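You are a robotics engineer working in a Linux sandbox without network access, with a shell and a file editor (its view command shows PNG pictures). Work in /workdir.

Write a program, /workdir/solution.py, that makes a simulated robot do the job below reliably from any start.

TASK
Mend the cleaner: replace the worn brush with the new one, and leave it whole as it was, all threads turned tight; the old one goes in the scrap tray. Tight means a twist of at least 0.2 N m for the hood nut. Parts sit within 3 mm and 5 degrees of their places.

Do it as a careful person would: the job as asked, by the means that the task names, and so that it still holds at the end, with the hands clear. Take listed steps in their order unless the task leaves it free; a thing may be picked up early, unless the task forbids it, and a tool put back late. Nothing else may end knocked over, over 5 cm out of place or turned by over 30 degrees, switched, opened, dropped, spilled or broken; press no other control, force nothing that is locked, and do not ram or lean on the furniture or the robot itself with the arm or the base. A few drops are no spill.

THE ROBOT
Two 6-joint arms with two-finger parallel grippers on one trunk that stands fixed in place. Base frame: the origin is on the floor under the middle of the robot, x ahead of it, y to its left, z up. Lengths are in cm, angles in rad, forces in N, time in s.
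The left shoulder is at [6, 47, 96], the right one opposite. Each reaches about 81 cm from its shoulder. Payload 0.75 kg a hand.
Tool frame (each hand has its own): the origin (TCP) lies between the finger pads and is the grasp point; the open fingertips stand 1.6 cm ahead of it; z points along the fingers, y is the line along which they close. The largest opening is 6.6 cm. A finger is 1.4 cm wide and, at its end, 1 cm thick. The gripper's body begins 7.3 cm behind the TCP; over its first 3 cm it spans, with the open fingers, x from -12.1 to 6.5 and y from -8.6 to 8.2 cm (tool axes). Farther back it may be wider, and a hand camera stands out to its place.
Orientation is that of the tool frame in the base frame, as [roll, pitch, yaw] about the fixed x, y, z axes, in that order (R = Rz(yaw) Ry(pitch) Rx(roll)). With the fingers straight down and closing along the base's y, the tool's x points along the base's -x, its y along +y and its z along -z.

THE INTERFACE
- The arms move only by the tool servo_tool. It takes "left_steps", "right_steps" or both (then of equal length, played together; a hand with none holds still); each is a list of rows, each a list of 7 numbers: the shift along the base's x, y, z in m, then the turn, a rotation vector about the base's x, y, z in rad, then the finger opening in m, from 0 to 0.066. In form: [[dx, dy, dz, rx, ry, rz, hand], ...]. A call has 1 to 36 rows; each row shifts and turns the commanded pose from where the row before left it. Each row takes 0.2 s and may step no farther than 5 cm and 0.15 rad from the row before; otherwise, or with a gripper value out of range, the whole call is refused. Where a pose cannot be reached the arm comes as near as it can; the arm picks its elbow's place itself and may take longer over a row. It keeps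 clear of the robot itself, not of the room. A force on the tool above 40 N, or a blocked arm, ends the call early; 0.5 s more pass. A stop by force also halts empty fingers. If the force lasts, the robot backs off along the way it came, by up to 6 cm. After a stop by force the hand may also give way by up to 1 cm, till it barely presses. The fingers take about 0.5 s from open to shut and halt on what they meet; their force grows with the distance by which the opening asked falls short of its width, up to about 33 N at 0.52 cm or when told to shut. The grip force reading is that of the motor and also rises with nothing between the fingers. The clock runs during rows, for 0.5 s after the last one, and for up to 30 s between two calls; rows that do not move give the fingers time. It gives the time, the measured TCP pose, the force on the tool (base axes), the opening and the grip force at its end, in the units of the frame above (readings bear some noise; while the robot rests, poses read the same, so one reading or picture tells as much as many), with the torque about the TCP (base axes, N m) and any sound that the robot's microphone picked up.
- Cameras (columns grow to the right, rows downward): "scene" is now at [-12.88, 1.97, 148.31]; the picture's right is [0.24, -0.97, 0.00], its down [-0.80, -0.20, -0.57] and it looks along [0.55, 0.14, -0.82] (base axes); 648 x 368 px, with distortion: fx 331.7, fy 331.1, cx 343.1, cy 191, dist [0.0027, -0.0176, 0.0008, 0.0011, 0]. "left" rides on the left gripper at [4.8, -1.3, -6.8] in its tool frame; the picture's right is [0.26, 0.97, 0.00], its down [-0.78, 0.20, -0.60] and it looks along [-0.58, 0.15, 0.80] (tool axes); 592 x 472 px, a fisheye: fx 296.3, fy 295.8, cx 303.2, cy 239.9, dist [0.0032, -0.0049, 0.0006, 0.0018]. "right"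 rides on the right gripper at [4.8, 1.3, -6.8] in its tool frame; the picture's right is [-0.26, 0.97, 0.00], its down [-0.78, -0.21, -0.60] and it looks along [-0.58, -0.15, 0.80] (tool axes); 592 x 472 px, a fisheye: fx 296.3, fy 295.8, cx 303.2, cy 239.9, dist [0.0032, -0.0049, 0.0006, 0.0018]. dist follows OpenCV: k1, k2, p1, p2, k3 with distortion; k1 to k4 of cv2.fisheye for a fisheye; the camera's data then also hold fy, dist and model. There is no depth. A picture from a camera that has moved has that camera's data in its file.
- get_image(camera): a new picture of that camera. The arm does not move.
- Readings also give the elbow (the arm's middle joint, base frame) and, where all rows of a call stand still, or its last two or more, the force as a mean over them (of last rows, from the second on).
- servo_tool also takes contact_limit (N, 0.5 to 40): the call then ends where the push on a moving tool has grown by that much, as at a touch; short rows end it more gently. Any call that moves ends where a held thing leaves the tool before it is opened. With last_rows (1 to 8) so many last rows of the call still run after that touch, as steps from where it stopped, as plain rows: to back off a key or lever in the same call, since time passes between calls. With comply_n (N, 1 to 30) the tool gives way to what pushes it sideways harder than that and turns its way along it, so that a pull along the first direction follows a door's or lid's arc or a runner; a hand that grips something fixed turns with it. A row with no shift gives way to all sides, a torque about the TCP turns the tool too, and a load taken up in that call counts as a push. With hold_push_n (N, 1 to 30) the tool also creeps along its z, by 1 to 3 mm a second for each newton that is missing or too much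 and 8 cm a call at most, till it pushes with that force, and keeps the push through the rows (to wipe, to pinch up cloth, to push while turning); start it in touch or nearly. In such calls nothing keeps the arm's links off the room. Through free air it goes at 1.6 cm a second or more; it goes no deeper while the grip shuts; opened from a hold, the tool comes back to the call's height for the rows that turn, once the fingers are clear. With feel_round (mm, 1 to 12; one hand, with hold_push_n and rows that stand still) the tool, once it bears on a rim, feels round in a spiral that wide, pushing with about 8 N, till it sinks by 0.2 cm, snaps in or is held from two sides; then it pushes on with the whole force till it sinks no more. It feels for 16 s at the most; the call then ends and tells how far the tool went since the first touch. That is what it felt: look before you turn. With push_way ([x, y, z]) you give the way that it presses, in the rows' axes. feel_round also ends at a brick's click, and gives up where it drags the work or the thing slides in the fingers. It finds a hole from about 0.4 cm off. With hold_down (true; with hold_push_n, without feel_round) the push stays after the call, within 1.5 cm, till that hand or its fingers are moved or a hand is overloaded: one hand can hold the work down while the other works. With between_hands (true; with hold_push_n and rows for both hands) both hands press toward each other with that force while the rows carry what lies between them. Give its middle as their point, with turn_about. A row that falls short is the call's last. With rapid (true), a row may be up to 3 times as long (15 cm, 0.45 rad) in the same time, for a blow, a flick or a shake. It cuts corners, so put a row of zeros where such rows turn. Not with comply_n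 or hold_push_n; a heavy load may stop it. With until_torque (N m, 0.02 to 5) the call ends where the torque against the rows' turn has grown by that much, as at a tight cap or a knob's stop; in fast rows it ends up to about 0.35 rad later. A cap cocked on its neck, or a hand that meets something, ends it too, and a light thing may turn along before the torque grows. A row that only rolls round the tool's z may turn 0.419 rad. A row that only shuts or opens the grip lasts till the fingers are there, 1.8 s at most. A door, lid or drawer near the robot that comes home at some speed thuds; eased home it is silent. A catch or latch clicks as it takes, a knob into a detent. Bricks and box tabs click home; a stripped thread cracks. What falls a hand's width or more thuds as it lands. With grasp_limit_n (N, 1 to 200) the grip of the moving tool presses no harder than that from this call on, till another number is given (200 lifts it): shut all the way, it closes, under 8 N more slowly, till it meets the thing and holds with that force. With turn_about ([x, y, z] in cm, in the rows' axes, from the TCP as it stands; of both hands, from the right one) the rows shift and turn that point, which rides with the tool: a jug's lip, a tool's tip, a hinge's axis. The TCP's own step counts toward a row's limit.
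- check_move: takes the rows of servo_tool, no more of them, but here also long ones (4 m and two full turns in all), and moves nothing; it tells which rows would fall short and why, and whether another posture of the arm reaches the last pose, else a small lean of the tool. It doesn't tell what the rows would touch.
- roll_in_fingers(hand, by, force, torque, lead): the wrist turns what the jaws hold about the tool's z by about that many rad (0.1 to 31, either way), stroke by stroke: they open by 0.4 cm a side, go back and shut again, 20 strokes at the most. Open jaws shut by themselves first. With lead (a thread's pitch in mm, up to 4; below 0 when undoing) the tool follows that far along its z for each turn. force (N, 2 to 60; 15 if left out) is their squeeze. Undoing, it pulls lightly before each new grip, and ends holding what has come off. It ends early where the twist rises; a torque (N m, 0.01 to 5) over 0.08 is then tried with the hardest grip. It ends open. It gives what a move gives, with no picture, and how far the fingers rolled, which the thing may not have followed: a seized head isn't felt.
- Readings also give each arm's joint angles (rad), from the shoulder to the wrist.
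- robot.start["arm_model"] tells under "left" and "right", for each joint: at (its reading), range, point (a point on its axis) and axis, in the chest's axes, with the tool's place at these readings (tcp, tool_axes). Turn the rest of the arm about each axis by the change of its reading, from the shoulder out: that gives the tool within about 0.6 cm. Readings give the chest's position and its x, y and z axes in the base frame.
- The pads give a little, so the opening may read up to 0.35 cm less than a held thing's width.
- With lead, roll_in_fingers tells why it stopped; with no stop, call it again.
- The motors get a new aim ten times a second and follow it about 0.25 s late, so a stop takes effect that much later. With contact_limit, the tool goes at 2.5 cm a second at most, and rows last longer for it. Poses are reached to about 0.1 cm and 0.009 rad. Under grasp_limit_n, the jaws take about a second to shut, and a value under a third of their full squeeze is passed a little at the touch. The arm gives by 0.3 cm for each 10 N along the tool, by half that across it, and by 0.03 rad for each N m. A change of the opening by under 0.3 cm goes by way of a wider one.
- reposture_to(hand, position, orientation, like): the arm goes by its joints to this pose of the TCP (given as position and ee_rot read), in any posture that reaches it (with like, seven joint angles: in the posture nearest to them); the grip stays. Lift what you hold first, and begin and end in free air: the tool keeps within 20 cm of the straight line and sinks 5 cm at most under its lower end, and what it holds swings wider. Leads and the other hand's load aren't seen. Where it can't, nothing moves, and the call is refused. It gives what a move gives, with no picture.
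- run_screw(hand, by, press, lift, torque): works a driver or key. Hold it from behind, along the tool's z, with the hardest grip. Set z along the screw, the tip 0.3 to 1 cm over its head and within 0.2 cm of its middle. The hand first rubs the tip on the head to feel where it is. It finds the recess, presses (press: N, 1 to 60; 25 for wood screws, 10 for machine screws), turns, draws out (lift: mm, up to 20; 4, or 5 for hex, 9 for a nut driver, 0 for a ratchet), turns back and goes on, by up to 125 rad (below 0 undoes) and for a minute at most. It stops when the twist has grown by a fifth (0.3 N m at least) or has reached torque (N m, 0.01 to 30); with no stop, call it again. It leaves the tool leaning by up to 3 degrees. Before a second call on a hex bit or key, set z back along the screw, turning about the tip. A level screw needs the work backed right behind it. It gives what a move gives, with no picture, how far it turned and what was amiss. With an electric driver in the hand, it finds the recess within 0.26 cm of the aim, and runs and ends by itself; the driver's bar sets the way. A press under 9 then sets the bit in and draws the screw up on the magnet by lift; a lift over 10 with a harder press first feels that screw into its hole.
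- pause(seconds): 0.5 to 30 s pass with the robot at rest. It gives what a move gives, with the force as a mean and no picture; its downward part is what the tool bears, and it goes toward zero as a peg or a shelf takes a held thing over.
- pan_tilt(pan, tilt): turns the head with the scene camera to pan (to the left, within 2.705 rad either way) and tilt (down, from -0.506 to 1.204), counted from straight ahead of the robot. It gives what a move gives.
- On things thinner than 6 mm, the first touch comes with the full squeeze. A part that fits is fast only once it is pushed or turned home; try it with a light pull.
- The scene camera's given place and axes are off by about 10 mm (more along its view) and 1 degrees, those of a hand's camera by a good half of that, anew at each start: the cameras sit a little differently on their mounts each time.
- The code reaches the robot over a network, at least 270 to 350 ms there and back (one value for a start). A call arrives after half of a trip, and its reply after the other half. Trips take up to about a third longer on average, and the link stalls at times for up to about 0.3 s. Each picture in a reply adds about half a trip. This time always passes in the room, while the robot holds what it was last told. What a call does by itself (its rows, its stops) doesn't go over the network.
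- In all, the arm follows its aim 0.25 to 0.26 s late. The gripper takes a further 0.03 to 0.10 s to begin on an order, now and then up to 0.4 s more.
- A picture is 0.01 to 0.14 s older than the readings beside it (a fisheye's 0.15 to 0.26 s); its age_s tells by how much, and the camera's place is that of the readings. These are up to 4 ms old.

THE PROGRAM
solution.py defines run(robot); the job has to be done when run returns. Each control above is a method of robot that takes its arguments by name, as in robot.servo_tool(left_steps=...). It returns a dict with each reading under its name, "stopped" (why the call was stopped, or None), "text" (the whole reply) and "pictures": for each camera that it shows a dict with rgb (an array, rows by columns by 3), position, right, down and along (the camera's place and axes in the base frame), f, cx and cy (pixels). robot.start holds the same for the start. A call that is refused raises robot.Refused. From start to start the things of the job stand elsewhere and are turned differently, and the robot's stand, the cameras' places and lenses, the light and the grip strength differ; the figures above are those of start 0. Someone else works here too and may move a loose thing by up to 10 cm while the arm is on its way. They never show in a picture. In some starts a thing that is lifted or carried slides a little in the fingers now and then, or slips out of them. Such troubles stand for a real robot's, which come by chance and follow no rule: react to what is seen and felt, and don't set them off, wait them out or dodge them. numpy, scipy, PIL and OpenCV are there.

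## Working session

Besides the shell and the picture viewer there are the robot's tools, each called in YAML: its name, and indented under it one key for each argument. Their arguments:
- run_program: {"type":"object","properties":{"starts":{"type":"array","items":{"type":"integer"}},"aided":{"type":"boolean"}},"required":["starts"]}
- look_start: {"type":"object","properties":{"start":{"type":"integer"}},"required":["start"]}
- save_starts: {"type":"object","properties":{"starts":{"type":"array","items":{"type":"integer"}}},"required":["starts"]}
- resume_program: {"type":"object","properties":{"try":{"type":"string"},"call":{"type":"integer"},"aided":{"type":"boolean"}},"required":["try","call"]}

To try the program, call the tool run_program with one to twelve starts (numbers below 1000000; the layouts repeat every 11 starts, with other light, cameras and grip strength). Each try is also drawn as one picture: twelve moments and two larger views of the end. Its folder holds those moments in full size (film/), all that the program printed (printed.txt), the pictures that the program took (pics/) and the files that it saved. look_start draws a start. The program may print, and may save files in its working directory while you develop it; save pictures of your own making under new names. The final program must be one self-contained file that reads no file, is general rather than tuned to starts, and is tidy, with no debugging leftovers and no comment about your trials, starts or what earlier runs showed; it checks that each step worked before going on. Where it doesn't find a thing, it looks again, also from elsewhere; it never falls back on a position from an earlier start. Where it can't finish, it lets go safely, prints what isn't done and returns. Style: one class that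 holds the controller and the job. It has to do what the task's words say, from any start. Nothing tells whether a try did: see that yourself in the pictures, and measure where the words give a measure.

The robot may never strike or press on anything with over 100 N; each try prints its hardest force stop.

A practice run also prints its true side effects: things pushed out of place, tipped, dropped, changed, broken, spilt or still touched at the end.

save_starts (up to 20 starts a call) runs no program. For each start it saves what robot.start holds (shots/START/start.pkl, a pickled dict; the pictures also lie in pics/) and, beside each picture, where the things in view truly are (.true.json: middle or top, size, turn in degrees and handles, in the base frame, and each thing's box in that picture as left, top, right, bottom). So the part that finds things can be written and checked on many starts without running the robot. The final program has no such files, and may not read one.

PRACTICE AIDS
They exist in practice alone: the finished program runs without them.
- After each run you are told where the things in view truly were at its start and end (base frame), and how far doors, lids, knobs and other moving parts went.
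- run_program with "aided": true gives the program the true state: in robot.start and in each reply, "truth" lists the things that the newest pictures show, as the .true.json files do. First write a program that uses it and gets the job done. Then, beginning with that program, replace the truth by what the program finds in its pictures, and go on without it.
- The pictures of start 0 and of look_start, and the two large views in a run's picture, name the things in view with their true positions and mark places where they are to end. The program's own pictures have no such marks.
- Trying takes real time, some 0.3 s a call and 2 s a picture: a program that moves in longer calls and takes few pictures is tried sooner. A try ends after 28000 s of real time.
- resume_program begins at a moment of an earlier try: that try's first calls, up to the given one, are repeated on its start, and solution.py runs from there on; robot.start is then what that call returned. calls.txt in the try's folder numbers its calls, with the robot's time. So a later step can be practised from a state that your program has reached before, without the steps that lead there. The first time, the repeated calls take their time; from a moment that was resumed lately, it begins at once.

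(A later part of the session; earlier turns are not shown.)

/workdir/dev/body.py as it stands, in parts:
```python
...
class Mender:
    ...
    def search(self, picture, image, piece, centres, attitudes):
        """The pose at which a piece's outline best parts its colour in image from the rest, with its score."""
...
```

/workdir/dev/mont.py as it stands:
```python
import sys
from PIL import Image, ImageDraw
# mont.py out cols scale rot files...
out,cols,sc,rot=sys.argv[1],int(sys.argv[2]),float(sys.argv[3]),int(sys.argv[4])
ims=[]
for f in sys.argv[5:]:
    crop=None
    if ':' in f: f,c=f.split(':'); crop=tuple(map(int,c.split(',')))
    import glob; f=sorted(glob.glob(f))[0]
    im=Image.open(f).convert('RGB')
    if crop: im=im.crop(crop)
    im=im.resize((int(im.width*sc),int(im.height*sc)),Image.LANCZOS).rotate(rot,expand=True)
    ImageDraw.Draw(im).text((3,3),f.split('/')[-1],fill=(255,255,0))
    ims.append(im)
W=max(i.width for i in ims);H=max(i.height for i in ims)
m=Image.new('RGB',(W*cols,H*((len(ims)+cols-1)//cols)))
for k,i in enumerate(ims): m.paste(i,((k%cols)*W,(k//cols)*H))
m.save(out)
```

```bash
cd /workdir; f(){ sed 's/dq \[[^]]*\]//; s/  */ /g; s/\[ /[/g' | cut -c1-210; }; head -32 runs/025_start111/log.txt | grep -v solar | f;  python3 dev/mont.py /tmp/a.png 3 0.7 0 runs/025_start111/ov/00{11,13,15,17,19,25}.jpg; grep -v "^ " runs/025_start111/log.txt | grep "look\|MISHAP" | f | tail -12
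```

```text
[0 0.0] == step 0
[1 0.0] TRUE brush hood [(-0.0, -0.0, 7.3, 0.0, 0)]
[1 0.0] TRUE splash guard [(-0.0, -0.0, 10.8, 0.0, 0)]
[1 0.0] TRUE hood nut [(5.52, -0.0, 11.9, 0.0, 0), (-5.66, -0.0, 11.9, 0.0, 0)]
[1 0.0] TRUE scrap tray [(-18.03, 7.0, 1.2, 0.0, 0)]
[2 1.9] TRUE new brush [(-4.1, 9.62, 2.3, -171.0, 0)]
[2 3.4] > calibrate_camera
[3 4.7] fingers 5.0 {} 4.98 0.0 [30.3 44.92 111.55 179.81 0.73]
[5 6.7] fingers 3.5 {} 3.49 0.0 [30.23 44.96 111.5 179.84 0.96]
[7 8.7] fingers 2.0 {} 2.01 0.0 [30.24 44.92 111.54 179.81 0.73]
[9 10.9] fingers 6.6 {} 6.6 0.0 [30.21 44.96 111.49 179.84 0.85]
[10 10.9] mount [5.69 -1.67 -6.83] [-0.5407, -0.4311, 1.2664]
[10 10.9] > sight_cleaner_from_head
[11 10.9] search 0.87 [57.52 11.59 79.62 45.84 0. ] 0.9s
[11 10.9] fitc m=0.83 [-52.86 39.37 75.81]
[11 10.9] stand True [53.46 11.08 73.84 45.4 0. ]
[11 10.9] > sight_cleaner_from_hand
[12 19.9] move 23 [-5. 3.04 22.6 -180. 1.86] err [0.24 0.03 -0.22] F [10.1 -9.3 3.4] gap 6.6
[13 19.9] TRUE bearing bridge [(-0.0, -0.0, 9.7, 0.0, 0)]
[13 19.9] search 0.71 [-0.5 1. 8.4 0. 0. ] 0.8s
[13 19.9] fitc m=0.56 [-9.55 1.5 31.01]
[13 19.9] look m=0.61 hand [-4.06 2.81 24.05 179.63 4.05] corr [-0.08 0.11 0.06] 2.6deg
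[14 27.9] move 10 [-3.01 -0.81 18.58 -111.53 9.32] err [-0.07 -0. -0.39] F [5. -4.1 -0.6] gap 6.6
[15 27.9] look m=0.30 hand [-3.08 -0.81 18.19 -111.8 8.86] corr [0. 0. 0.] 0.0deg
[16 35.1] move 21 [2.97 -0.79 17.58 -53.57 10.31] err [-0.08 -0.08 -0.29] F [13.8 -8.6 1.1] gap 6.6
[17 35.1] look m=0.56 hand [2.68 -0.68 17.3 -54.18 11.27] corr [-0.21 0.18 0.01] 1.9deg
[18 41.2] move 16 [-3. 4. 16.6 134.16 0. ] err [-0.01 0.14 -0.21] F [-3.5 2.4 -3. ] gap 6.6
[19 41.2] look m=0.63 hand [-2.86 4.05 16.35 134.58 0.58] corr [0.15 -0.1 -0.04] 0.5deg
[19 41.2] stand True [53.51 10.35 72.79 45.15 0. ]
[19 41.2] > scene_view
[20 46.1] move 11 [19.96 9.08 22. -179.94 4.13] err [0.01 -0.06 0.22] F [16.1 -3.9 4.5] gap 6.6
[17 35.1] look m=0.56 hand [2.68 -0.68 17.3 -54.18 11.27] corr [-0.21 0.18 0.01] 1.9deg
[19 41.2] look m=0.63 hand [-2.86 4.05 16.35 134.58 0.58] corr [0.15 -0.1 -0.04] 0.5deg
[25 59.7] look m=0.34 hand [-5.62 0.22 14.77 -52. 5.02] corr [0. 0. 0.] 0.0deg
[34 82.0] MISHAP the hand didn't get to its place
[41 92.8] look m=0.29 hand [-5.68 0.17 14.95 -52.7 5.17] corr [0. 0. 0.] 0.0deg
[50 115.5] MISHAP the hand didn't get to its place
[58 128.6] look m=0.35 hand [-5.58 0.09 15.02 -52.57 5.27] corr [0. 0. 0.] 0.0deg
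[67 151.0] MISHAP the hand didn't get to its place
[75 164.1] look m=0.34 hand [-5.69 -0.01 14.84 -53.04 5.61] corr [0. 0. 0.] 0.0deg
[84 186.8] MISHAP the hand didn't get to its place
[92 199.7] look m=0.28 hand [-5.77 0.03 14.61 -53.29 5.34] corr [0. 0. 0.] 0.0deg
[101 222.4] MISHAP the hand didn't get to its place
```

View /tmp/a.png

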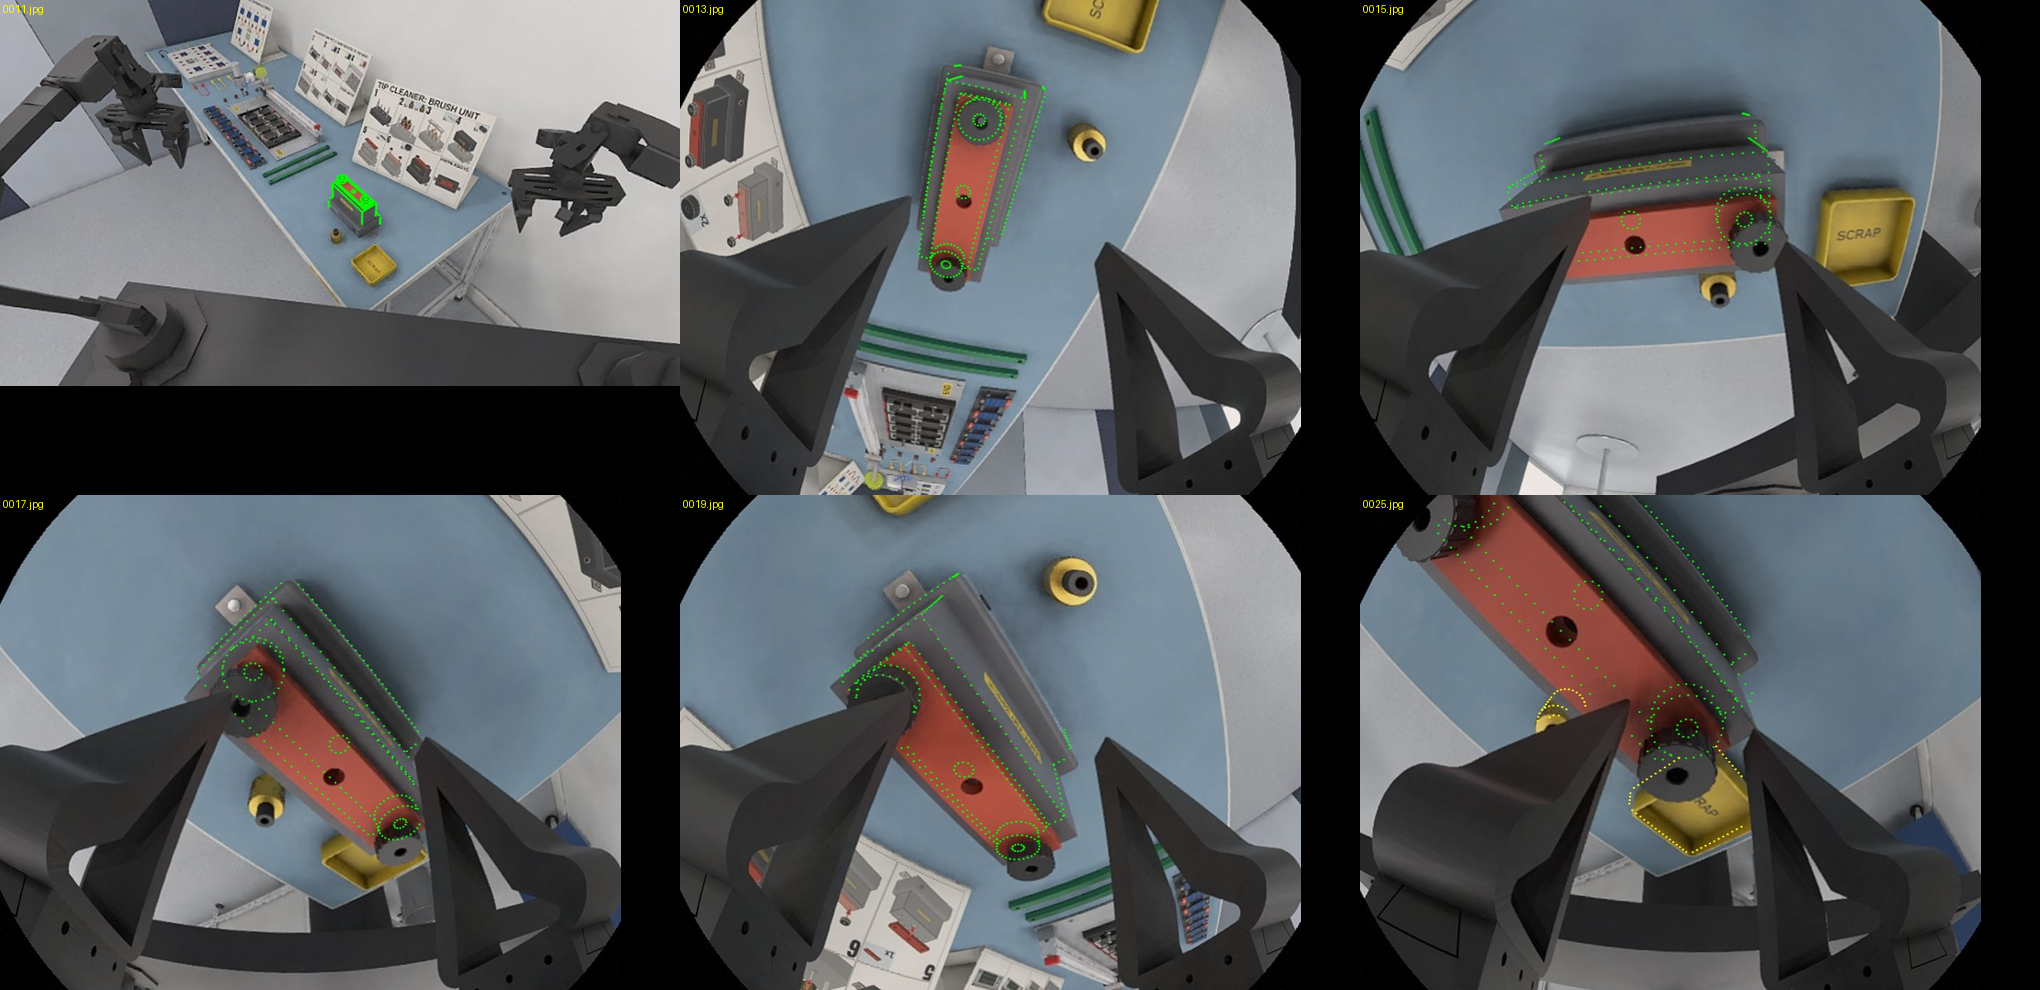

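```bash
cd /workdir; for r in runs/02[345]_*; do echo -n "$r: "; awk '/sight_cleaner_from_hand/{k=1} /scene_view/{exit} k&&/search/{printf "S%s z%s | ", $(NF-7)=="search"?$(NF-6):$(NF-7), $(NF-3)} k&&/m=/{match($0,/m=[0-9.]+/); printf "%s ", substr($0,RSTART+2,4)} k&&/corr/{printf "(%s) ", $NF}' $r/log.txt; echo; done; f(){ sed 's/dq \[[^]]*\]//; s/  */ /g; s/\[ /[/g' | cut -c1-190; }; for s in 101 102 104 105; do echo --- $s; grep -m1 -B7 -A5 "MISHAP a pose" runs/025_start$s/log.txt | f; done
```

```text
runs/023_start0: S0.72 z0. | 0.72 0.85 (0.9deg) 0.88 (0.2deg) 0.86 (0.6deg) 0.92 (0.3deg) 
runs/023_start2: S[ z0. | 0.95 0.95 (1.4deg) 0.92 (0.4deg) 0.93 (0.4deg) 0.92 (0.0deg) 
runs/023_start7: S[ z-3.44 | 0.93 0.92 (2.2deg) 0.90 (0.2deg) 0.92 (0.5deg) 0.92 (0.2deg) 
runs/023_start8: S[ z-3.44 | 0.66 0.81 (2.7deg) 0.87 (0.3deg) 0.88 (0.4deg) 0.82 (0.1deg) 
runs/024_start0: S0.70 z0. | 0.76 0.88 (0.9deg) 0.94 (0.2deg) 0.86 (0.5deg) 0.91 (0.3deg) 
runs/024_start2: S[ z0. | 0.95 0.96 (1.5deg) 0.94 (0.5deg) 0.96 (0.4deg) 0.96 (0.2deg) 
runs/024_start7: S[ z-3.44 | 0.92 0.92 (1.3deg) 0.96 (0.1deg) 0.94 (0.4deg) 0.94 (0.1deg) 
runs/024_start8: S[ z0. | 0.85 0.85 (2.3deg) 0.90 (0.4deg) 0.87 (0.3deg) 0.83 (0.1deg) 
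runs/025_start100: S[ z0. | 0.72 0.84 (2.3deg) 0.95 (0.4deg) 0.87 (0.5deg) 0.93 (0.3deg) 
runs/025_start101: S[ z0. | 0.80 0.90 (1.2deg) 0.90 (0.4deg) 0.96 (0.3deg) 0.97 (0.2deg) 
runs/025_start102: S0.65 z-3.44 | 0.76 0.87 (4.2deg) 0.92 (0.3deg) 0.86 (0.3deg) 0.87 (0.3deg) 
runs/025_start103: S[ z0. | 0.67 0.72 (3.5deg) 0.88 (0.3deg) 0.87 (0.5deg) 0.95 (0.2deg) 
runs/025_start104: S0.67 z0. | 0.63 0.66 (2.8deg) 0.92 (0.7deg) 0.97 (0.4deg) 0.92 (0.2deg) 
runs/025_start105: S[ z0. | 0.70 0.85 (4.1deg) 0.85 (0.2deg) 0.84 (0.4deg) 0.90 (0.3deg) 
runs/025_start106: S[ z0. | 0.84 0.84 (1.9deg) 0.93 (0.4deg) 0.86 (0.5deg) 0.91 (0.2deg) 
runs/025_start107: S[ z-3.44 | 0.57 0.82 (2.1deg) 0.89 (0.7deg) 0.87 (0.5deg) 0.94 (0.1deg) 
runs/025_start108: S0.68 z0. | 0.85 0.85 (2.4deg) 0.94 (0.3deg) 0.89 (0.3deg) 0.95 (0.2deg) 
runs/025_start109: S0.64 z3.44 | 0.96 0.94 (5.2deg) 0.90 (0.8deg) 0.91 (0.5deg) 0.97 (0.2deg) 
runs/025_start110: S0.66 z0. | 0.91 0.94 (1.5deg) 0.93 (0.2deg) 0.87 (0.4deg) 0.87 (0.1deg) 
runs/025_start111: S0.71 z0. | 0.56 0.61 (2.6deg) 0.30 (0.0deg) 0.56 (1.9deg) 0.63 (0.5deg) 
--- 101
[260 571.3] > pick brush
[261 572.4] fingers 3.1 {} 3.07 0.1 [-14.85 -2.09 15.82 -175.21 7.22]
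[261 572.4] > find brush
[262 572.4] TRUE red-ended solar panel [(44.48, 12.52, 1.5, 90.0, 0)]
[262 578.2] move 17 [9.08 -9.85 15.91 120. 35.05] err [0.15 0.04 -0.18] F [13.6 -8.8 1.6] gap 3.07
[263 578.2] look m=0.50 hand [9.23 -9.8 15.73 120.38 34.78] corr [0. 0. 0.] 0.0deg
[263 578.2] spot brush True m=0.87 [9. -10.07 0.04 -0.01 0.03]
[263 578.2] MISHAP a pose is out of the arm's reach
[265 582.2] fingers 3.1 {} 3.07 0.2 [9.22 -9.8 15.74 120.36 34.83]
[265 582.2] > pick brush
[266 583.2] fingers 3.1 {} 3.07 0.1 [9.22 -9.8 15.74 120.36 34.83]
[266 583.2] > find brush
[267 588.7] move 14 [8.98 -9.13 15.97 -90.03 32.05] err [-0.18 -0.07 -0.02] F [9.4 -5.1 0.8] gap 3.07
--- 102
[459 988.6] look m=0.50 hand [-18.67 10.81 16.27 -178.64 0.89] corr [0. 0. 0.] 0.0deg
[459 988.6] spot nut True m=0.96 [-18.85 10.82 0.09 -150.14 0.06]
[460 991.9] move 3 [-18.79 10.82 16.2 179.86 0.06] err [-0.01 0.26 -0.32] F [-1.6 3.4 -2.9] gap 4.11
[461 995.0] move 7 [-18.79 10.82 4.29 179.86 0.06] err [-0.03 -0.11 -0.09] F [1.5 -1. -1.6] gap 4.11
[462 995.0] look m=0.50 hand [-18.82 10.71 4.2 179.9 0.27] corr [0. 0. 0.] 0.0deg
[462 995.0] search 1.00 [-18.76 10.91 0. 0. 0. ] 0.0s
[462 995.0] spot nut True m=0.84 [-18.76 10.99 0.05 0. 0.05]
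[462 995.0] MISHAP a pose is out of the arm's reach
[464 998.3] fingers 4.11 {} 4.11 0.1 [-18.82 10.71 4.2 179.9 0.27]
[465 1002.2] push 11 [-18.82 10.71 16.2 179.9 0.27] err [-0.04 0.21 -0.17] F [-0.7 1.5 -1.8] gap 4.11
[465 1002.2] > pick nut
[466 1003.3] fingers 4.1 {} 4.11 0.0 [-18.87 10.86 16.09 -179.9 0.04]
[466 1003.3] > find nut
--- 104
[226 490.8] > plan_parking bridge
[226 490.8] parking [21. 6. 0. 90. 0.]
[226 490.8] > put_down
[227 490.8] TRUE red-ended solar panel [(44.48, 12.52, 1.5, 90.0, 0), (51.27, 12.52, 1.5, -92.0, 0), (57.91, 12.52, 1.5, -90.0, 0)]
[227 502.2] move 16 [20.87 6.46 16.24 -90.09 6.56] err [0.01 0.08 -0.68] F [23.9 -5.8 -0.3] gap 2.33
[228 505.4] move 7 [20.92 6.36 5.17 -89.85 3.05] err [-0.04 -0.02 -0.07] F [11.7 -3.2 -2.6] gap 2.33
[229 505.4] look m=0.51 hand [20.86 6.32 5.11 -89.69 3.11] corr [-0.02 -0.02 0.02] 0.0deg held m=0.97 [0.33 0.02 1.69] [-2.31 0.02 0.2 ] at [20.93 5.96 3.43 90.11 1.16]
[229 505.4] MISHAP a pose is out of the arm's reach
[230 509.9] push 10 [20.81 6.42 16.38 -89.93 6.62] err [0.04 0.04 -0.44] F [22.8 -5. 0.2] gap 2.33
[231 509.9] spot tray True m=0.94 [-17.85 6.84 -0.29 -89.04 0.39]
[231 509.9] spot brush True m=0.92 [13.32 9.24 0.01 -0.01 0.09]
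[231 509.9] > plan_parking bridge
[231 509.9] parking [21. 6. 0. 90. 0.]
--- 105
[452 940.9] look m=0.51 hand [-18.81 -2.1 16.09 -117.91 0.6 ] corr [-0.01 0.02 -0.01] 0.0deg
[452 940.9] spot nut True m=0.76 [-18.67 -2.19 0.03 -150.02 0.02]
[453 944.4] move 3 [-18.64 -2.15 16.2 -120.02 0.02] err [-0.1 0.14 -0.07] F [-0.4 1.1 -1.2] gap 4.15
[454 947.4] move 7 [-18.64 -2.15 4.23 -120.02 0.02] err [-0.02 -0.03 0.08] F [-0.9 1.4 -1. ] gap 4.15
[455 947.4] look m=0.50 hand [-18.66 -2.18 4.32 -120.11 0.22] corr [0. 0. 0.] 0.0deg
[455 947.4] search 1.00 [-19.08 -2.36 0. 0. 0. ] 0.0s
[455 947.4] spot nut True m=0.83 [-18.96 -2.21 0.08 -0.01 0.06]
[455 947.4] MISHAP a pose is out of the arm's reach
[457 950.6] fingers 4.15 {} 4.15 0.1 [-18.66 -2.18 4.32 -120.11 0.22]
[458 954.3] push 10 [-18.66 -2.18 16.2 -120.11 0.22] err [0.15 0.1 -0.31] F [0.3 -0.3 -3.1] gap 4.15
[458 954.3] > pick nut
[459 955.3] fingers 4.1 {} 4.15 0.0 [-18.52 -2.09 15.89 -120.06 0.22]
[459 955.3] > find nut
```

```bash
cd /workdir; f(){ sed 's/  */ /g; s/\[ /[/g' | cut -c1-210; }; for s in 102 106; do echo --- $s; grep -m1 -B7 -A5 "MISHAP stopped" runs/025_start$s/log.txt | f; done; for s in 102 105 107; do echo --- $s; grep -m1 -B12 -A12 "has moved" runs/025_start$s/log.txt | grep -v "move \|push" | f; done; echo; grep -h "pull" runs/025_*/log.txt | awk '{for(i=1;i<=NF;i++) if($i=="pull") printf "%s:%s ", $(i+1), $(i+3)}'
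```

```text
--- 102
[480 1032.2] look m=0.87 hand [5.49 -0.04 14.59 -107.81 1.08] corr [0.02 -0.03 0.04] 0.1deg held m=0.82 [0.02 0.03 2.11] [-0.86 0.28] at [5.46 -0.01 12.48 72.24 0.24]
[481 1035.3] move 3 [5.64 -0.03 14.61 -107.63 0.9 ] err [0.04 -0.25 0.28] dq [2.08 2.2 -13.66 -3.81 3.17 -2.43] F [11.8 -5.9 1.8] gap 2.35
[482 1035.3] look m=0.89 hand [5.67 -0.27 14.87 -107.92 0.7 ] corr [-0.01 0.01 -0.02] 0.1deg held m=0.77 [0.01 0.03 2.11] [-0.93 0.32] at [5.65 -0.25 12.76 72.13 0.53]
[483 1038.5] move 3 [5.64 -0.03 14.61 -107.64 0.99] err [-0.04 -0.05 0.16] dq [2.14 -0.65 -4.27 -3.02 3.6 4.62] F [-12.5 6.7 -3.8] gap 2.35
[484 1038.5] look m=0.91 hand [5.61 -0.08 14.75 -107.53 1.04] corr [0.01 0. -0.03] 0.1deg held m=0.81 [0.02 0.03 2.11] [-0.95 0.38] at [5.58 -0.05 12.64 72.52 0.27]
[485 1038.5] !! servo_tool stopped in row 9 (left hand): the force on the tool passed its limit at 40 N (the readings are from after the stop); the commanded pose is now the measured one []
[485 1041.9] push 6 [5.64 -0.03 13.16 -107.64 1.02] err [-0.05 -0.13 0.71] dq [2.44 -2.91 -18.5 -2.31 19.01 4.56] F [-3.3 1.5 -0.5] gap 2.35
[485 1041.9] MISHAP stopped in row 9 (left hand): the force on the tool passed its limit at 40 N (the readings are from after the stop); the commanded pose is now the measured one
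[486 1044.4] push 4 [5.59 -0.16 16.71 -107.53 0.94] err [-0.04 0.14 -0.41] dq [0. 1.72 10.7 -0.08 -5.42 -0.28] F [4.5 -2.1 -0.3] gap 2.35
[486 1044.4] > start_thread nut
[487 1046.7] move 3 [5.64 -0.03 16.71 -107.72 1.02] err [0.14 0.05 -0.26] dq [-2.58 5.01 -0.47 -0.35 -0.92 -1.44] F [8. -3.3 0.5] gap 2.35
[487 1046.7] > align
[488 1046.7] look m=0.90 hand [5.74 0.02 16.44 -107.69 1.26] corr [-0.04 0. -0.01] 0.0deg held m=0.91 [-0.15 0.03 2.09] [-1.73 0.39] at [5.76 0.22 14.35 72.38 0.59]
--- 106
[410 865.1] look m=0.90 hand [-5.55 0.01 14.86 -118.78 0.91] corr [0.02 0. 0.01] 0.0deg held m=0.89 [0. 0.01 2.08] [-1.4 0.27] at [-5.52 -0. 12.78 -73.57 1.71]
[411 868.3] move 3 [-5.61 0.01 14.58 -118.83 0.66] err [0.06 0.07 0.28] dq [0.18 -3.79 -2.04 -3.96 6.77 1.09] F [-12.2 9. -3.6] gap 2.4
[412 868.3] look m=0.90 hand [-5.56 0.08 14.85 -118.77 0.85] corr [-0. 0. -0.01] 0.0deg held m=0.89 [-0. 0.01 2.08] [-1.32 0.28] at [-5.53 0.08 12.77 -73.56 1.51]
[413 871.6] move 3 [-5.61 0. 14.58 -118.83 0.62] err [0.03 -0.08 0.27] dq [0.5 -3.16 -2.95 -2.75 0.21 1.49] F [7.5 -5.4 -0.5] gap 2.4
[414 871.6] look m=0.86 hand [-5.57 -0.05 14.84 -118.77 0.92] corr [0.01 0.02 -0.02] 0.0deg held m=0.91 [0. 0.01 2.08] [-1.37 0.3 ] at [-5.55 -0.07 12.76 -73.55 1.9 ]
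[415 871.6] !! servo_tool stopped in row 5 (left hand): the force on the tool passed its limit at 40 N (the readings are from after the stop); the commanded pose is now the measured one []
[415 874.4] move 3 [-5.61 0.01 14.58 -118.83 0.62] err [0.06 0.13 -0.16] dq [0.24 -3.64 12.27 -4.4 -5.16 3.41] F [-7.6 6.7 0. ] gap 2.4
[415 874.4] MISHAP stopped in row 5 (left hand): the force on the tool passed its limit at 40 N (the readings are from after the stop); the commanded pose is now the measured one
[416 876.9] push 4 [-5.56 0.18 16.69 -118.68 1.48] err [0.09 0.24 -1.06] dq [-2.04 -0.92 37.16 0.1 -25.28 -1.34] F [16.2 -13.6 0.5] gap 2.36
[416 876.9] > start_thread nut
[417 879.1] push 3 [-5.47 0.41 16.7 -118.66 1.01] err [-0.05 0.46 -1.49] dq [-0. -0.59 50.79 0. -27.19 0.6 ] F [-1.4 -0.2 -3.8] gap 2.36
[418 881.4] move 3 [-5.62 0.05 16.67 -118.97 1.65] err [-0.03 0.41 -1.35] dq [0.18 -3.34 51.41 -1.25 -29.63 -1.19] F [3.7 -3. -3.4] gap 2.36
[418 881.4] > align
--- 102
[257 556.9] > find brush
[259 561.2] TRUE red-ended solar panel [(44.55, 12.59, 1.5, 90.0, 0)]
[259 561.2] look m=0.76 hand [4.11 8.89 16.48 165.05 0.42] corr [0. -0.05 0.04] 0.2deg
[259 561.2] spot brush True m=0.84 [3.85 9.03 -0.04 0.01 0.2 ]
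[261 564.7] TRUE new brush [(6.79, 8.63, 2.3, 29.0, 0)]
[262 567.6] look m=0.82 hand [4.21 8.79 7.47 164.94 0.35] corr [-0.03 0. -0. ] 0.0deg
[262 567.6] search 0.27 [5.26 7.95 0. 0. 0. ] 0.0s
[262 567.6] search 0.95 [7.2 8.8 0. 0. 0. ] 0.0s
[262 567.6] spot brush True m=0.61 [6.85 8.72 0.04 -0.01 0.06]
[262 567.6] MISHAP the brush has moved
[264 571.1] fingers 3.1 {} 3.05 0.1 [4.2 8.79 7.47 164.97 0.32]
[265 574.4] > pick brush
[266 575.6] fingers 3.1 {} 3.05 0.1 [4.16 8.85 16.14 164.79 0.16]
[266 575.6] > find brush
[268 580.0] look m=0.63 hand [6.97 9.07 16.2 -135.02 0.31] corr [0. 0. 0.] 0.0deg
[268 580.0] spot brush True m=0.89 [6.73 8.69 -0.01 -0.15 0.08]
[271 586.2] look m=0.83 hand [7.08 8.9 7.57 -135.09 0.15] corr [0.01 -0.03 0.02] 0.1deg
[271 586.2] spot brush True m=0.77 [6.78 8.7 0.02 -0.11 0.03]
--- 105
[335 684.0] > find guard
[336 684.0] TRUE red-ended solar panel [(44.55, 12.45, 1.5, 90.0, 0), (51.27, 12.52, 1.5, -92.0, 0), (57.98, 12.45, 1.5, -90.0, 0)]
[337 687.8] look m=0.50 hand [17.75 14.94 16.04 -179.96 0.32] corr [0. 0. 0.] 0.0deg
[337 687.8] spot guard True m=0.97 [17.27 14.98 -0.16 0.18 0.13]
[339 690.7] TRUE splash guard [(9.4, 13.36, 0.4, -1.0, 0)]
[340 694.0] look m=0.50 hand [17.57 14.93 3.51 179.99 0.25] corr [0. 0. 0.] 0.0deg
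[340 694.0] search 0.29 [16.52 13.48 0. 0.18 0. ] 0.0s
[340 694.0] search 0.65 [9.2 14. 0. -8.53 0. ] 0.3s
[340 694.0] spot guard True m=0.79 [9.31 13.45 -0.11 -0.58 0.05]
[340 694.0] MISHAP the guard has moved
[342 697.3] fingers 4.800000000000001 {} 4.77 0.1 [17.59 14.91 3.56 179.99 0.25]
[343 701.2] > pick guard
[344 702.2] fingers 4.800000000000001 {} 4.77 0.0 [17.66 14.83 16.17 -179.95 0.31]
[344 702.2] > find guard
[345 702.2] TRUE red-ended solar panel [(44.55, 12.45, 1.5, 90.0, 0), (51.27, 12.52, 1.5, -92.0, 0)]
[346 704.8] look m=0.87 hand [9.54 13.42 16.3 179.16 0.21] corr [-0.02 -0.07 0.09] 0.2deg
[346 704.8] spot guard True m=0.97 [9.44 13.34 -0.07 -0.7 0.04]
[349 711.0] look m=0.50 hand [10.01 13.17 3.5 179.8 0.17] corr [0.06 0.01 0.02] 0.1deg
--- 107
[318 676.1] fingers 6.800000000000001 {} 6.6 0.1 [0.4 0.03 16.04 -179.82 0.89]
[318 676.1] > find hood
[321 683.2] look m=0.93 hand [-19.05 2.37 16.02 90.15 0.18] corr [0.02 -0.02 -0.03] 0.1deg
[321 683.2] spot hood True m=0.91 [-19.06 2.7 -0.11 90. 0.08]
[324 688.9] look m=0.70 hand [-19.01 2.18 9.06 90.12 0.28] corr [-0.02 -0.04 0. ] 0.1deg
[324 688.9] search 0.78 [-19.06 3.2 0. 90. 0. ] 0.0s
[324 688.9] search 0.80 [-19.2 3.2 0. 92.91 0. ] 3.1s
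[324 688.9] spot hood False m=0.18 [-19.06 2.7 -0.11 90. 0.08]
[324 688.9] MISHAP the hood has moved
[326 695.5] fingers 6.6 {} 6.6 0.0 [-19. 2.22 9.2 90.12 0.23]
[327 698.7] > pick hood
[328 699.8] fingers 6.800000000000001 {} 6.6 0.1 [-19.05 2.26 16.07 90.13 0.29]
[328 699.8] > find hood
[330 702.1] look m=0.91 hand [-19. 2.49 16.12 90.17 0.32] corr [0.01 -0.02 0.01] 0.0deg
[330 702.1] spot hood True m=0.92 [-19.05 2.7 -0.15 90. 0.06]
[333 710.0] look m=0.74 hand [-19.04 2.86 8.99 -89.7 0.28] corr [-0.02 0.02 0.01] 0.4deg
[333 710.0] spot hood True m=0.77 [-18.97 2.74 -0.09 90.52 0.3 ]

False:0.00 True:0.84 False:0.06 True:0.82 False:0.04 False:0.08 False:0.04 True:1.04 False:-0.03 True:0.90 False:0.06 False:0.02 False:0.00 True:1.05 False:0.11 True:0.70 False:0.06 False:0.00 False:-0.04 True:1.44 False:0.05 True:1.01 False:0.00 False:0.17 False:-0.00 True:0.80 False:-0.00 True:1.08 False:0.00 True:0.78 False:0.16 True:0.85 False:0.06 False:0.10 False:0.00 True:1.15 False:-0.03 True:0.89 False:0.08 False:0.07 False:0.06 True:0.72 False:-0.00 True:0.92 False:0.02 False:0.07 False:0.08 True:0.78 False:-0.00 True:0.66 False:0.08 False:0.02 False:0.06 True:0.75 False:0.00 True:1.45 False:-0.04 True:1.16 False:-0.02 False:0.00 True:0.78 False:-0.00 True:1.05 
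```

```bash
cd /workdir; cat > dev/slides.py <<'EOF'
import re,sys,glob,numpy as np
for f in sys.argv[1:]:
    prev=None; kind=''
    for l in open(f+'/log.txt'):
        g=re.search(r'> (pick|unscrew) (.*)',l)
        if g: prev=None; kind=g[2]
        g=re.search(r'\[ *(\d+).*held m=([\d.]+) \[(.*?)\] \[(.*?)\]',l)
        if g:
            p=np.array(g[3].split(),float); a=np.array(g[4].split(),float)
            if prev is not None and (np.abs(p-prev[0]).max()>0.15 or np.abs(a-prev[1]).max()>2) or float(g[2])<0.5: print(f[-12:],g[1],kind,g[2],prev,'->',p,a)
            prev=p,a
EOF
python3 dev/slides.py runs/025_* runs/024_*
```

```text
025_start100 192 guard 0.82 (array([0.38, 0.  , 1.67]), array([ 0.5 , -0.44,  0.45])) -> [ 0.37 -0.    1.9 ] [ 0.5  -1.48  0.11]
025_start100 215 hood 0.61 (array([0.36, 0.  , 5.31]), array([ 0.08, -0.21, -0.07])) -> [ 0.35 -0.02  5.79] [ 0.24 -1.24  0.04]
025_start100 274 brush 0.81 (array([ 0.36, -0.02,  5.02]), array([0.47, 0.12])) -> [0.32 0.03 5.22] [-0.9   0.37]
025_start100 282 brush 0.72 (array([0.34, 0.03, 5.2 ]), array([-0.94,  0.44])) -> [0.38 0.   5.05] [0.08 0.07]
025_start100 502 nut 0.88 (array([0.  , 0.02, 2.17]), array([-0.87,  0.31])) -> [0.22 0.02 2.14] [-0.2   0.01]
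025_start101 287 brush 0.87 (array([-1.54,  0.02,  4.83]), array([27.81,  0.15])) -> [-1.51  0.    4.68] [28.09 -0.13]
025_start102 252 worn brush 0.76 (array([0.23, 0.04, 5.04]), array([-0.02,  0.27])) -> [0.27 0.02 4.89] [ 0.52 -0.16]
025_start102 488 nut 0.91 (array([0.02, 0.03, 2.11]), array([-0.95,  0.38])) -> [-0.15  0.03  2.09] [-1.73  0.39]
025_start105 242 worn brush 0.69 (array([0.26, 0.04, 5.1 ]), array([-0.58,  0.07])) -> [0.33 0.03 4.86] [ 0.56 -0.2 ]
025_start105 275 brush 0.74 (array([0.38, 0.06, 5.34]), array([-1.23,  0.16])) -> [0.43 0.02 5.15] [-0.39 -0.39]
025_start106 286 brush 0.88 (array([0.29, 0.04, 5.1 ]), array([-0.9 , -0.04])) -> [0.36 0.01 4.89] [ 0.09 -0.25]
025_start106 419 nut 0.94 (array([0.  , 0.01, 2.08]), array([-1.37,  0.3 ])) -> [0.16 0.01 2.08] [-1.31  0.24]
025_start107 205 hood 0.68 (array([-0.03, -0.02,  5.56]), array([-0.31, -2.38, -0.57])) -> [0.31 0.01 5.29] [-0.   -0.38 -0.07]
025_start107 340 hood 0.65 (array([ 0.3 , -0.  ,  5.67]), array([0.13, 0.03, 0.  ])) -> [ 0.46 -0.01  5.64] [ 0.27 -0.5   0.03]
025_start108 272 brush 0.80 (array([0.32, 0.01, 4.9 ]), array([ 0.28, -0.02])) -> [0.26 0.02 5.09] [-0.74  0.11]
025_start108 290 brush 0.75 (array([ 0.25, -0.  ,  5.1 ]), array([0.22, 0.68])) -> [0.32 0.02 4.92] [ 0.26 -0.33]
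025_start109 177 nut 0.67 (array([-0.36,  0.01,  2.21]), array([5.64, 3.92])) -> [-0.18  0.01  2.09] [3.35 3.84]
025_start109 286 brush 0.76 (array([0.43, 0.04, 5.24]), array([-0.91,  0.25])) -> [0.47 0.01 5.09] [ 0.04 -0.21]
025_start109 493 nut 0.71 (array([0.12, 0.  , 2.25]), array([-1.54,  0.15])) -> [ 0.05 -0.    2.25] [0.59 0.12]
s/024_start7 282 brush 0.75 (array([ 0.34, -0.04,  5.12]), array([0.29, 0.5 ])) -> [0.3  0.02 5.32] [-0.62  0.43]
s/024_start7 291 brush 0.80 (array([ 0.33, -0.01,  5.17]), array([0.01, 0.34])) -> [ 0.39 -0.02  4.98] [0.46 0.01]
s/024_start7 492 nut 0.91 (array([0.1 , 0.03, 2.01]), array([-5.29,  0.33])) -> [0.12 0.02 2.  ] [-7.32 -0.04]
s/024_start7 500 nut 0.79 (array([0.12, 0.02, 2.01]), array([-7.28, -0.02])) -> [0.22 0.   1.86] [-4.73 -0.24]
s/024_start7 508 nut 0.63 (array([ 0.22, -0.  ,  1.85]), array([-4.45, -0.25])) -> [ 0.32 -0.01  1.93] [-1.12 -0.37]
s/024_start8 344 hood 0.48 (array([0.41, 0.01, 5.67]), array([-0.01, -0.28, -0.01])) -> [0.4  0.01 5.69] [ 0.07 -0.32  0.12]
```

```bash
cd /workdir; f(){ sed 's/dq \[[^]]*\]//; s/  */ /g; s/\[ /[/g' | cut -c1-210; }; dev/sl 025_start107 195 212 | grep -v "move"; dev/sl 025_start100 204 217 | grep -v move; python3 dev/mont.py /tmp/a.png 3 0.7 0 runs/025_start107/ov/0{324,333,205}.jpg runs/025_start100/ov/0{210,215}.jpg runs/025_start110/ov/0204.jpg
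```

```text
[195 418.2] look m=0.79 hand [0.35 0.07 13.45 179.84 0.2 ] corr [-0. 0.03 -0.02] 0.1deg
[198 424.0] TRUE brush hood [(-0.0, -0.0, 7.5, 0.0, 0)]
[198 425.8] fingers 0 {} 5.17 32.9 [0.35 0.03 9.8 179.8 0.09]
[199 429.3] push 9 [0.35 0.01 20.1 179.82 3.91] err [0. 0.01 -0.3 ] F [5.2 -3.8 -2.7] gap 5.17
[200 429.3] look m=0.50 hand [0.35 0.02 19.79 179.89 3.65] corr [0. 0. 0.] 0.0deg held m=0.56 [-0.03 -0.02 5.56] [-0.31 -2.38 -0.57] at [0.44 -0.35 14.24 0.6 4.41]
[201 429.3] TRUE worn brush [(-1.7, -0.0, 6.7, 0.0, 0)]
[201 429.3] search 0.96 [-8.02 -9.39 0. 64.75 0. ] 0.0s
[201 429.3] spot tray True m=0.68 [-7.8 -8.88 -0.02 65.24 0.09]
[201 429.3] spot brush True m=0.92 [-11.33 8.5 -0. 0. 0.1 ]
[201 429.3] > plan_parking hood
[201 429.3] parking [-19. 3. 0. 90. 0.]
[201 429.3] > put_down
[202 434.4] push 3 [0.35 0.01 20.67 179.89 4.4 ] err [-0.01 0.04 -0.6 ] F [7.4 -5.7 -1.5] gap 5.17
[205 443.6] look m=0.76 hand [-18.93 3.09 9.16 -90.63 2.39] corr [0.01 -0.02 0.05] 0.1deg held m=0.68 [0.31 0.01 5.29] [-0. -0.38 -0.07] at [-18.93 2.57 3.89 89.44 2.02]
[206 448.1] push 10 [-18.99 3.34 4.89 -90.07 0.38] err [0. -0.11 0.56] F [-4.3 6.5 0.6] gap 5.17
[208 450.7] fingers 6.800000000000001 {} 6.56 0.1 [-19.04 3.16 5.39 -90. 1.13]
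[209 454.4] push 10 [-19.04 3.16 16.2 -90. 1.13] err [0. 0.02 -0.1 ] F [1.8 -3.8 0. ] gap 6.56
[210 454.4] look m=0.91 hand [-19.05 3.19 16.07 -90.01 1.28] corr [-0.01 0.01 -0.03] 0.0deg
[210 454.4] spot hood True m=0.85 [-19.05 2.76 -0.04 90.14 0.1 ]
[210 454.4] == step 5
[210 454.4] > pick bridge
[211 456.4] fingers 4.0 {} 3.96 0.1 [-19.05 3.19 16.39 -90.07 1.28]
[208 436.6] TRUE brush hood [(-0.0, -0.0, 7.4, 0.0, 0)]
[208 437.8] fingers 0 {} 5.14 33.1 [0.35 0.07 9.77 179.86 0.2 ]
[209 441.3] push 9 [0.36 0.05 20.05 179.88 3.42] err [0.01 -0.02 -0.47] F [16.3 -11.8 1.8] gap 5.14
[210 441.3] look m=0.50 hand [0.36 0.02 19.58 179.85 2.89] corr [0. 0. 0.] 0.0deg held m=0.66 [0.36 0. 5.31] [0.08 -0.21 -0.07] at [0.06 -0.24 14.28 -0.07 3.01]
[211 441.3] TRUE worn brush [(-1.7, -0.0, 6.7, 0.0, 0)]
[211 441.3] spot tray True m=0.87 [-17.98 7.12 -0.25 -90.53 0.32]
[211 441.3] spot brush True m=0.89 [-4.13 9.71 0.01 0.01 0.06]
[211 441.3] > plan_parking hood
[211 441.3] parking [7. 15. 0. 0. 0.]
[211 441.3] > put_down
[212 445.1] push 3 [0.36 0.02 20.14 179.86 3.58] err [-0.06 0.12 -0.92] F [18.4 -14.3 1. ] gap 5.14
[215 452.0] look m=0.73 hand [7.46 14.93 8.64 179.91 0.19] corr [0.03 -0.02 -0.02] 0.0deg held m=0.61 [0.35 -0.02 5.79] [0.24 -1.24 0.04] at [7.1 14.93 2.86 -0.13 1.1 ]
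[216 456.6] push 8 [7.47 14.99 5.38 -179.96 1.26] err [-0.02 -0.09 0.59] F [-3.7 0.5 8.1] gap 5.14
```

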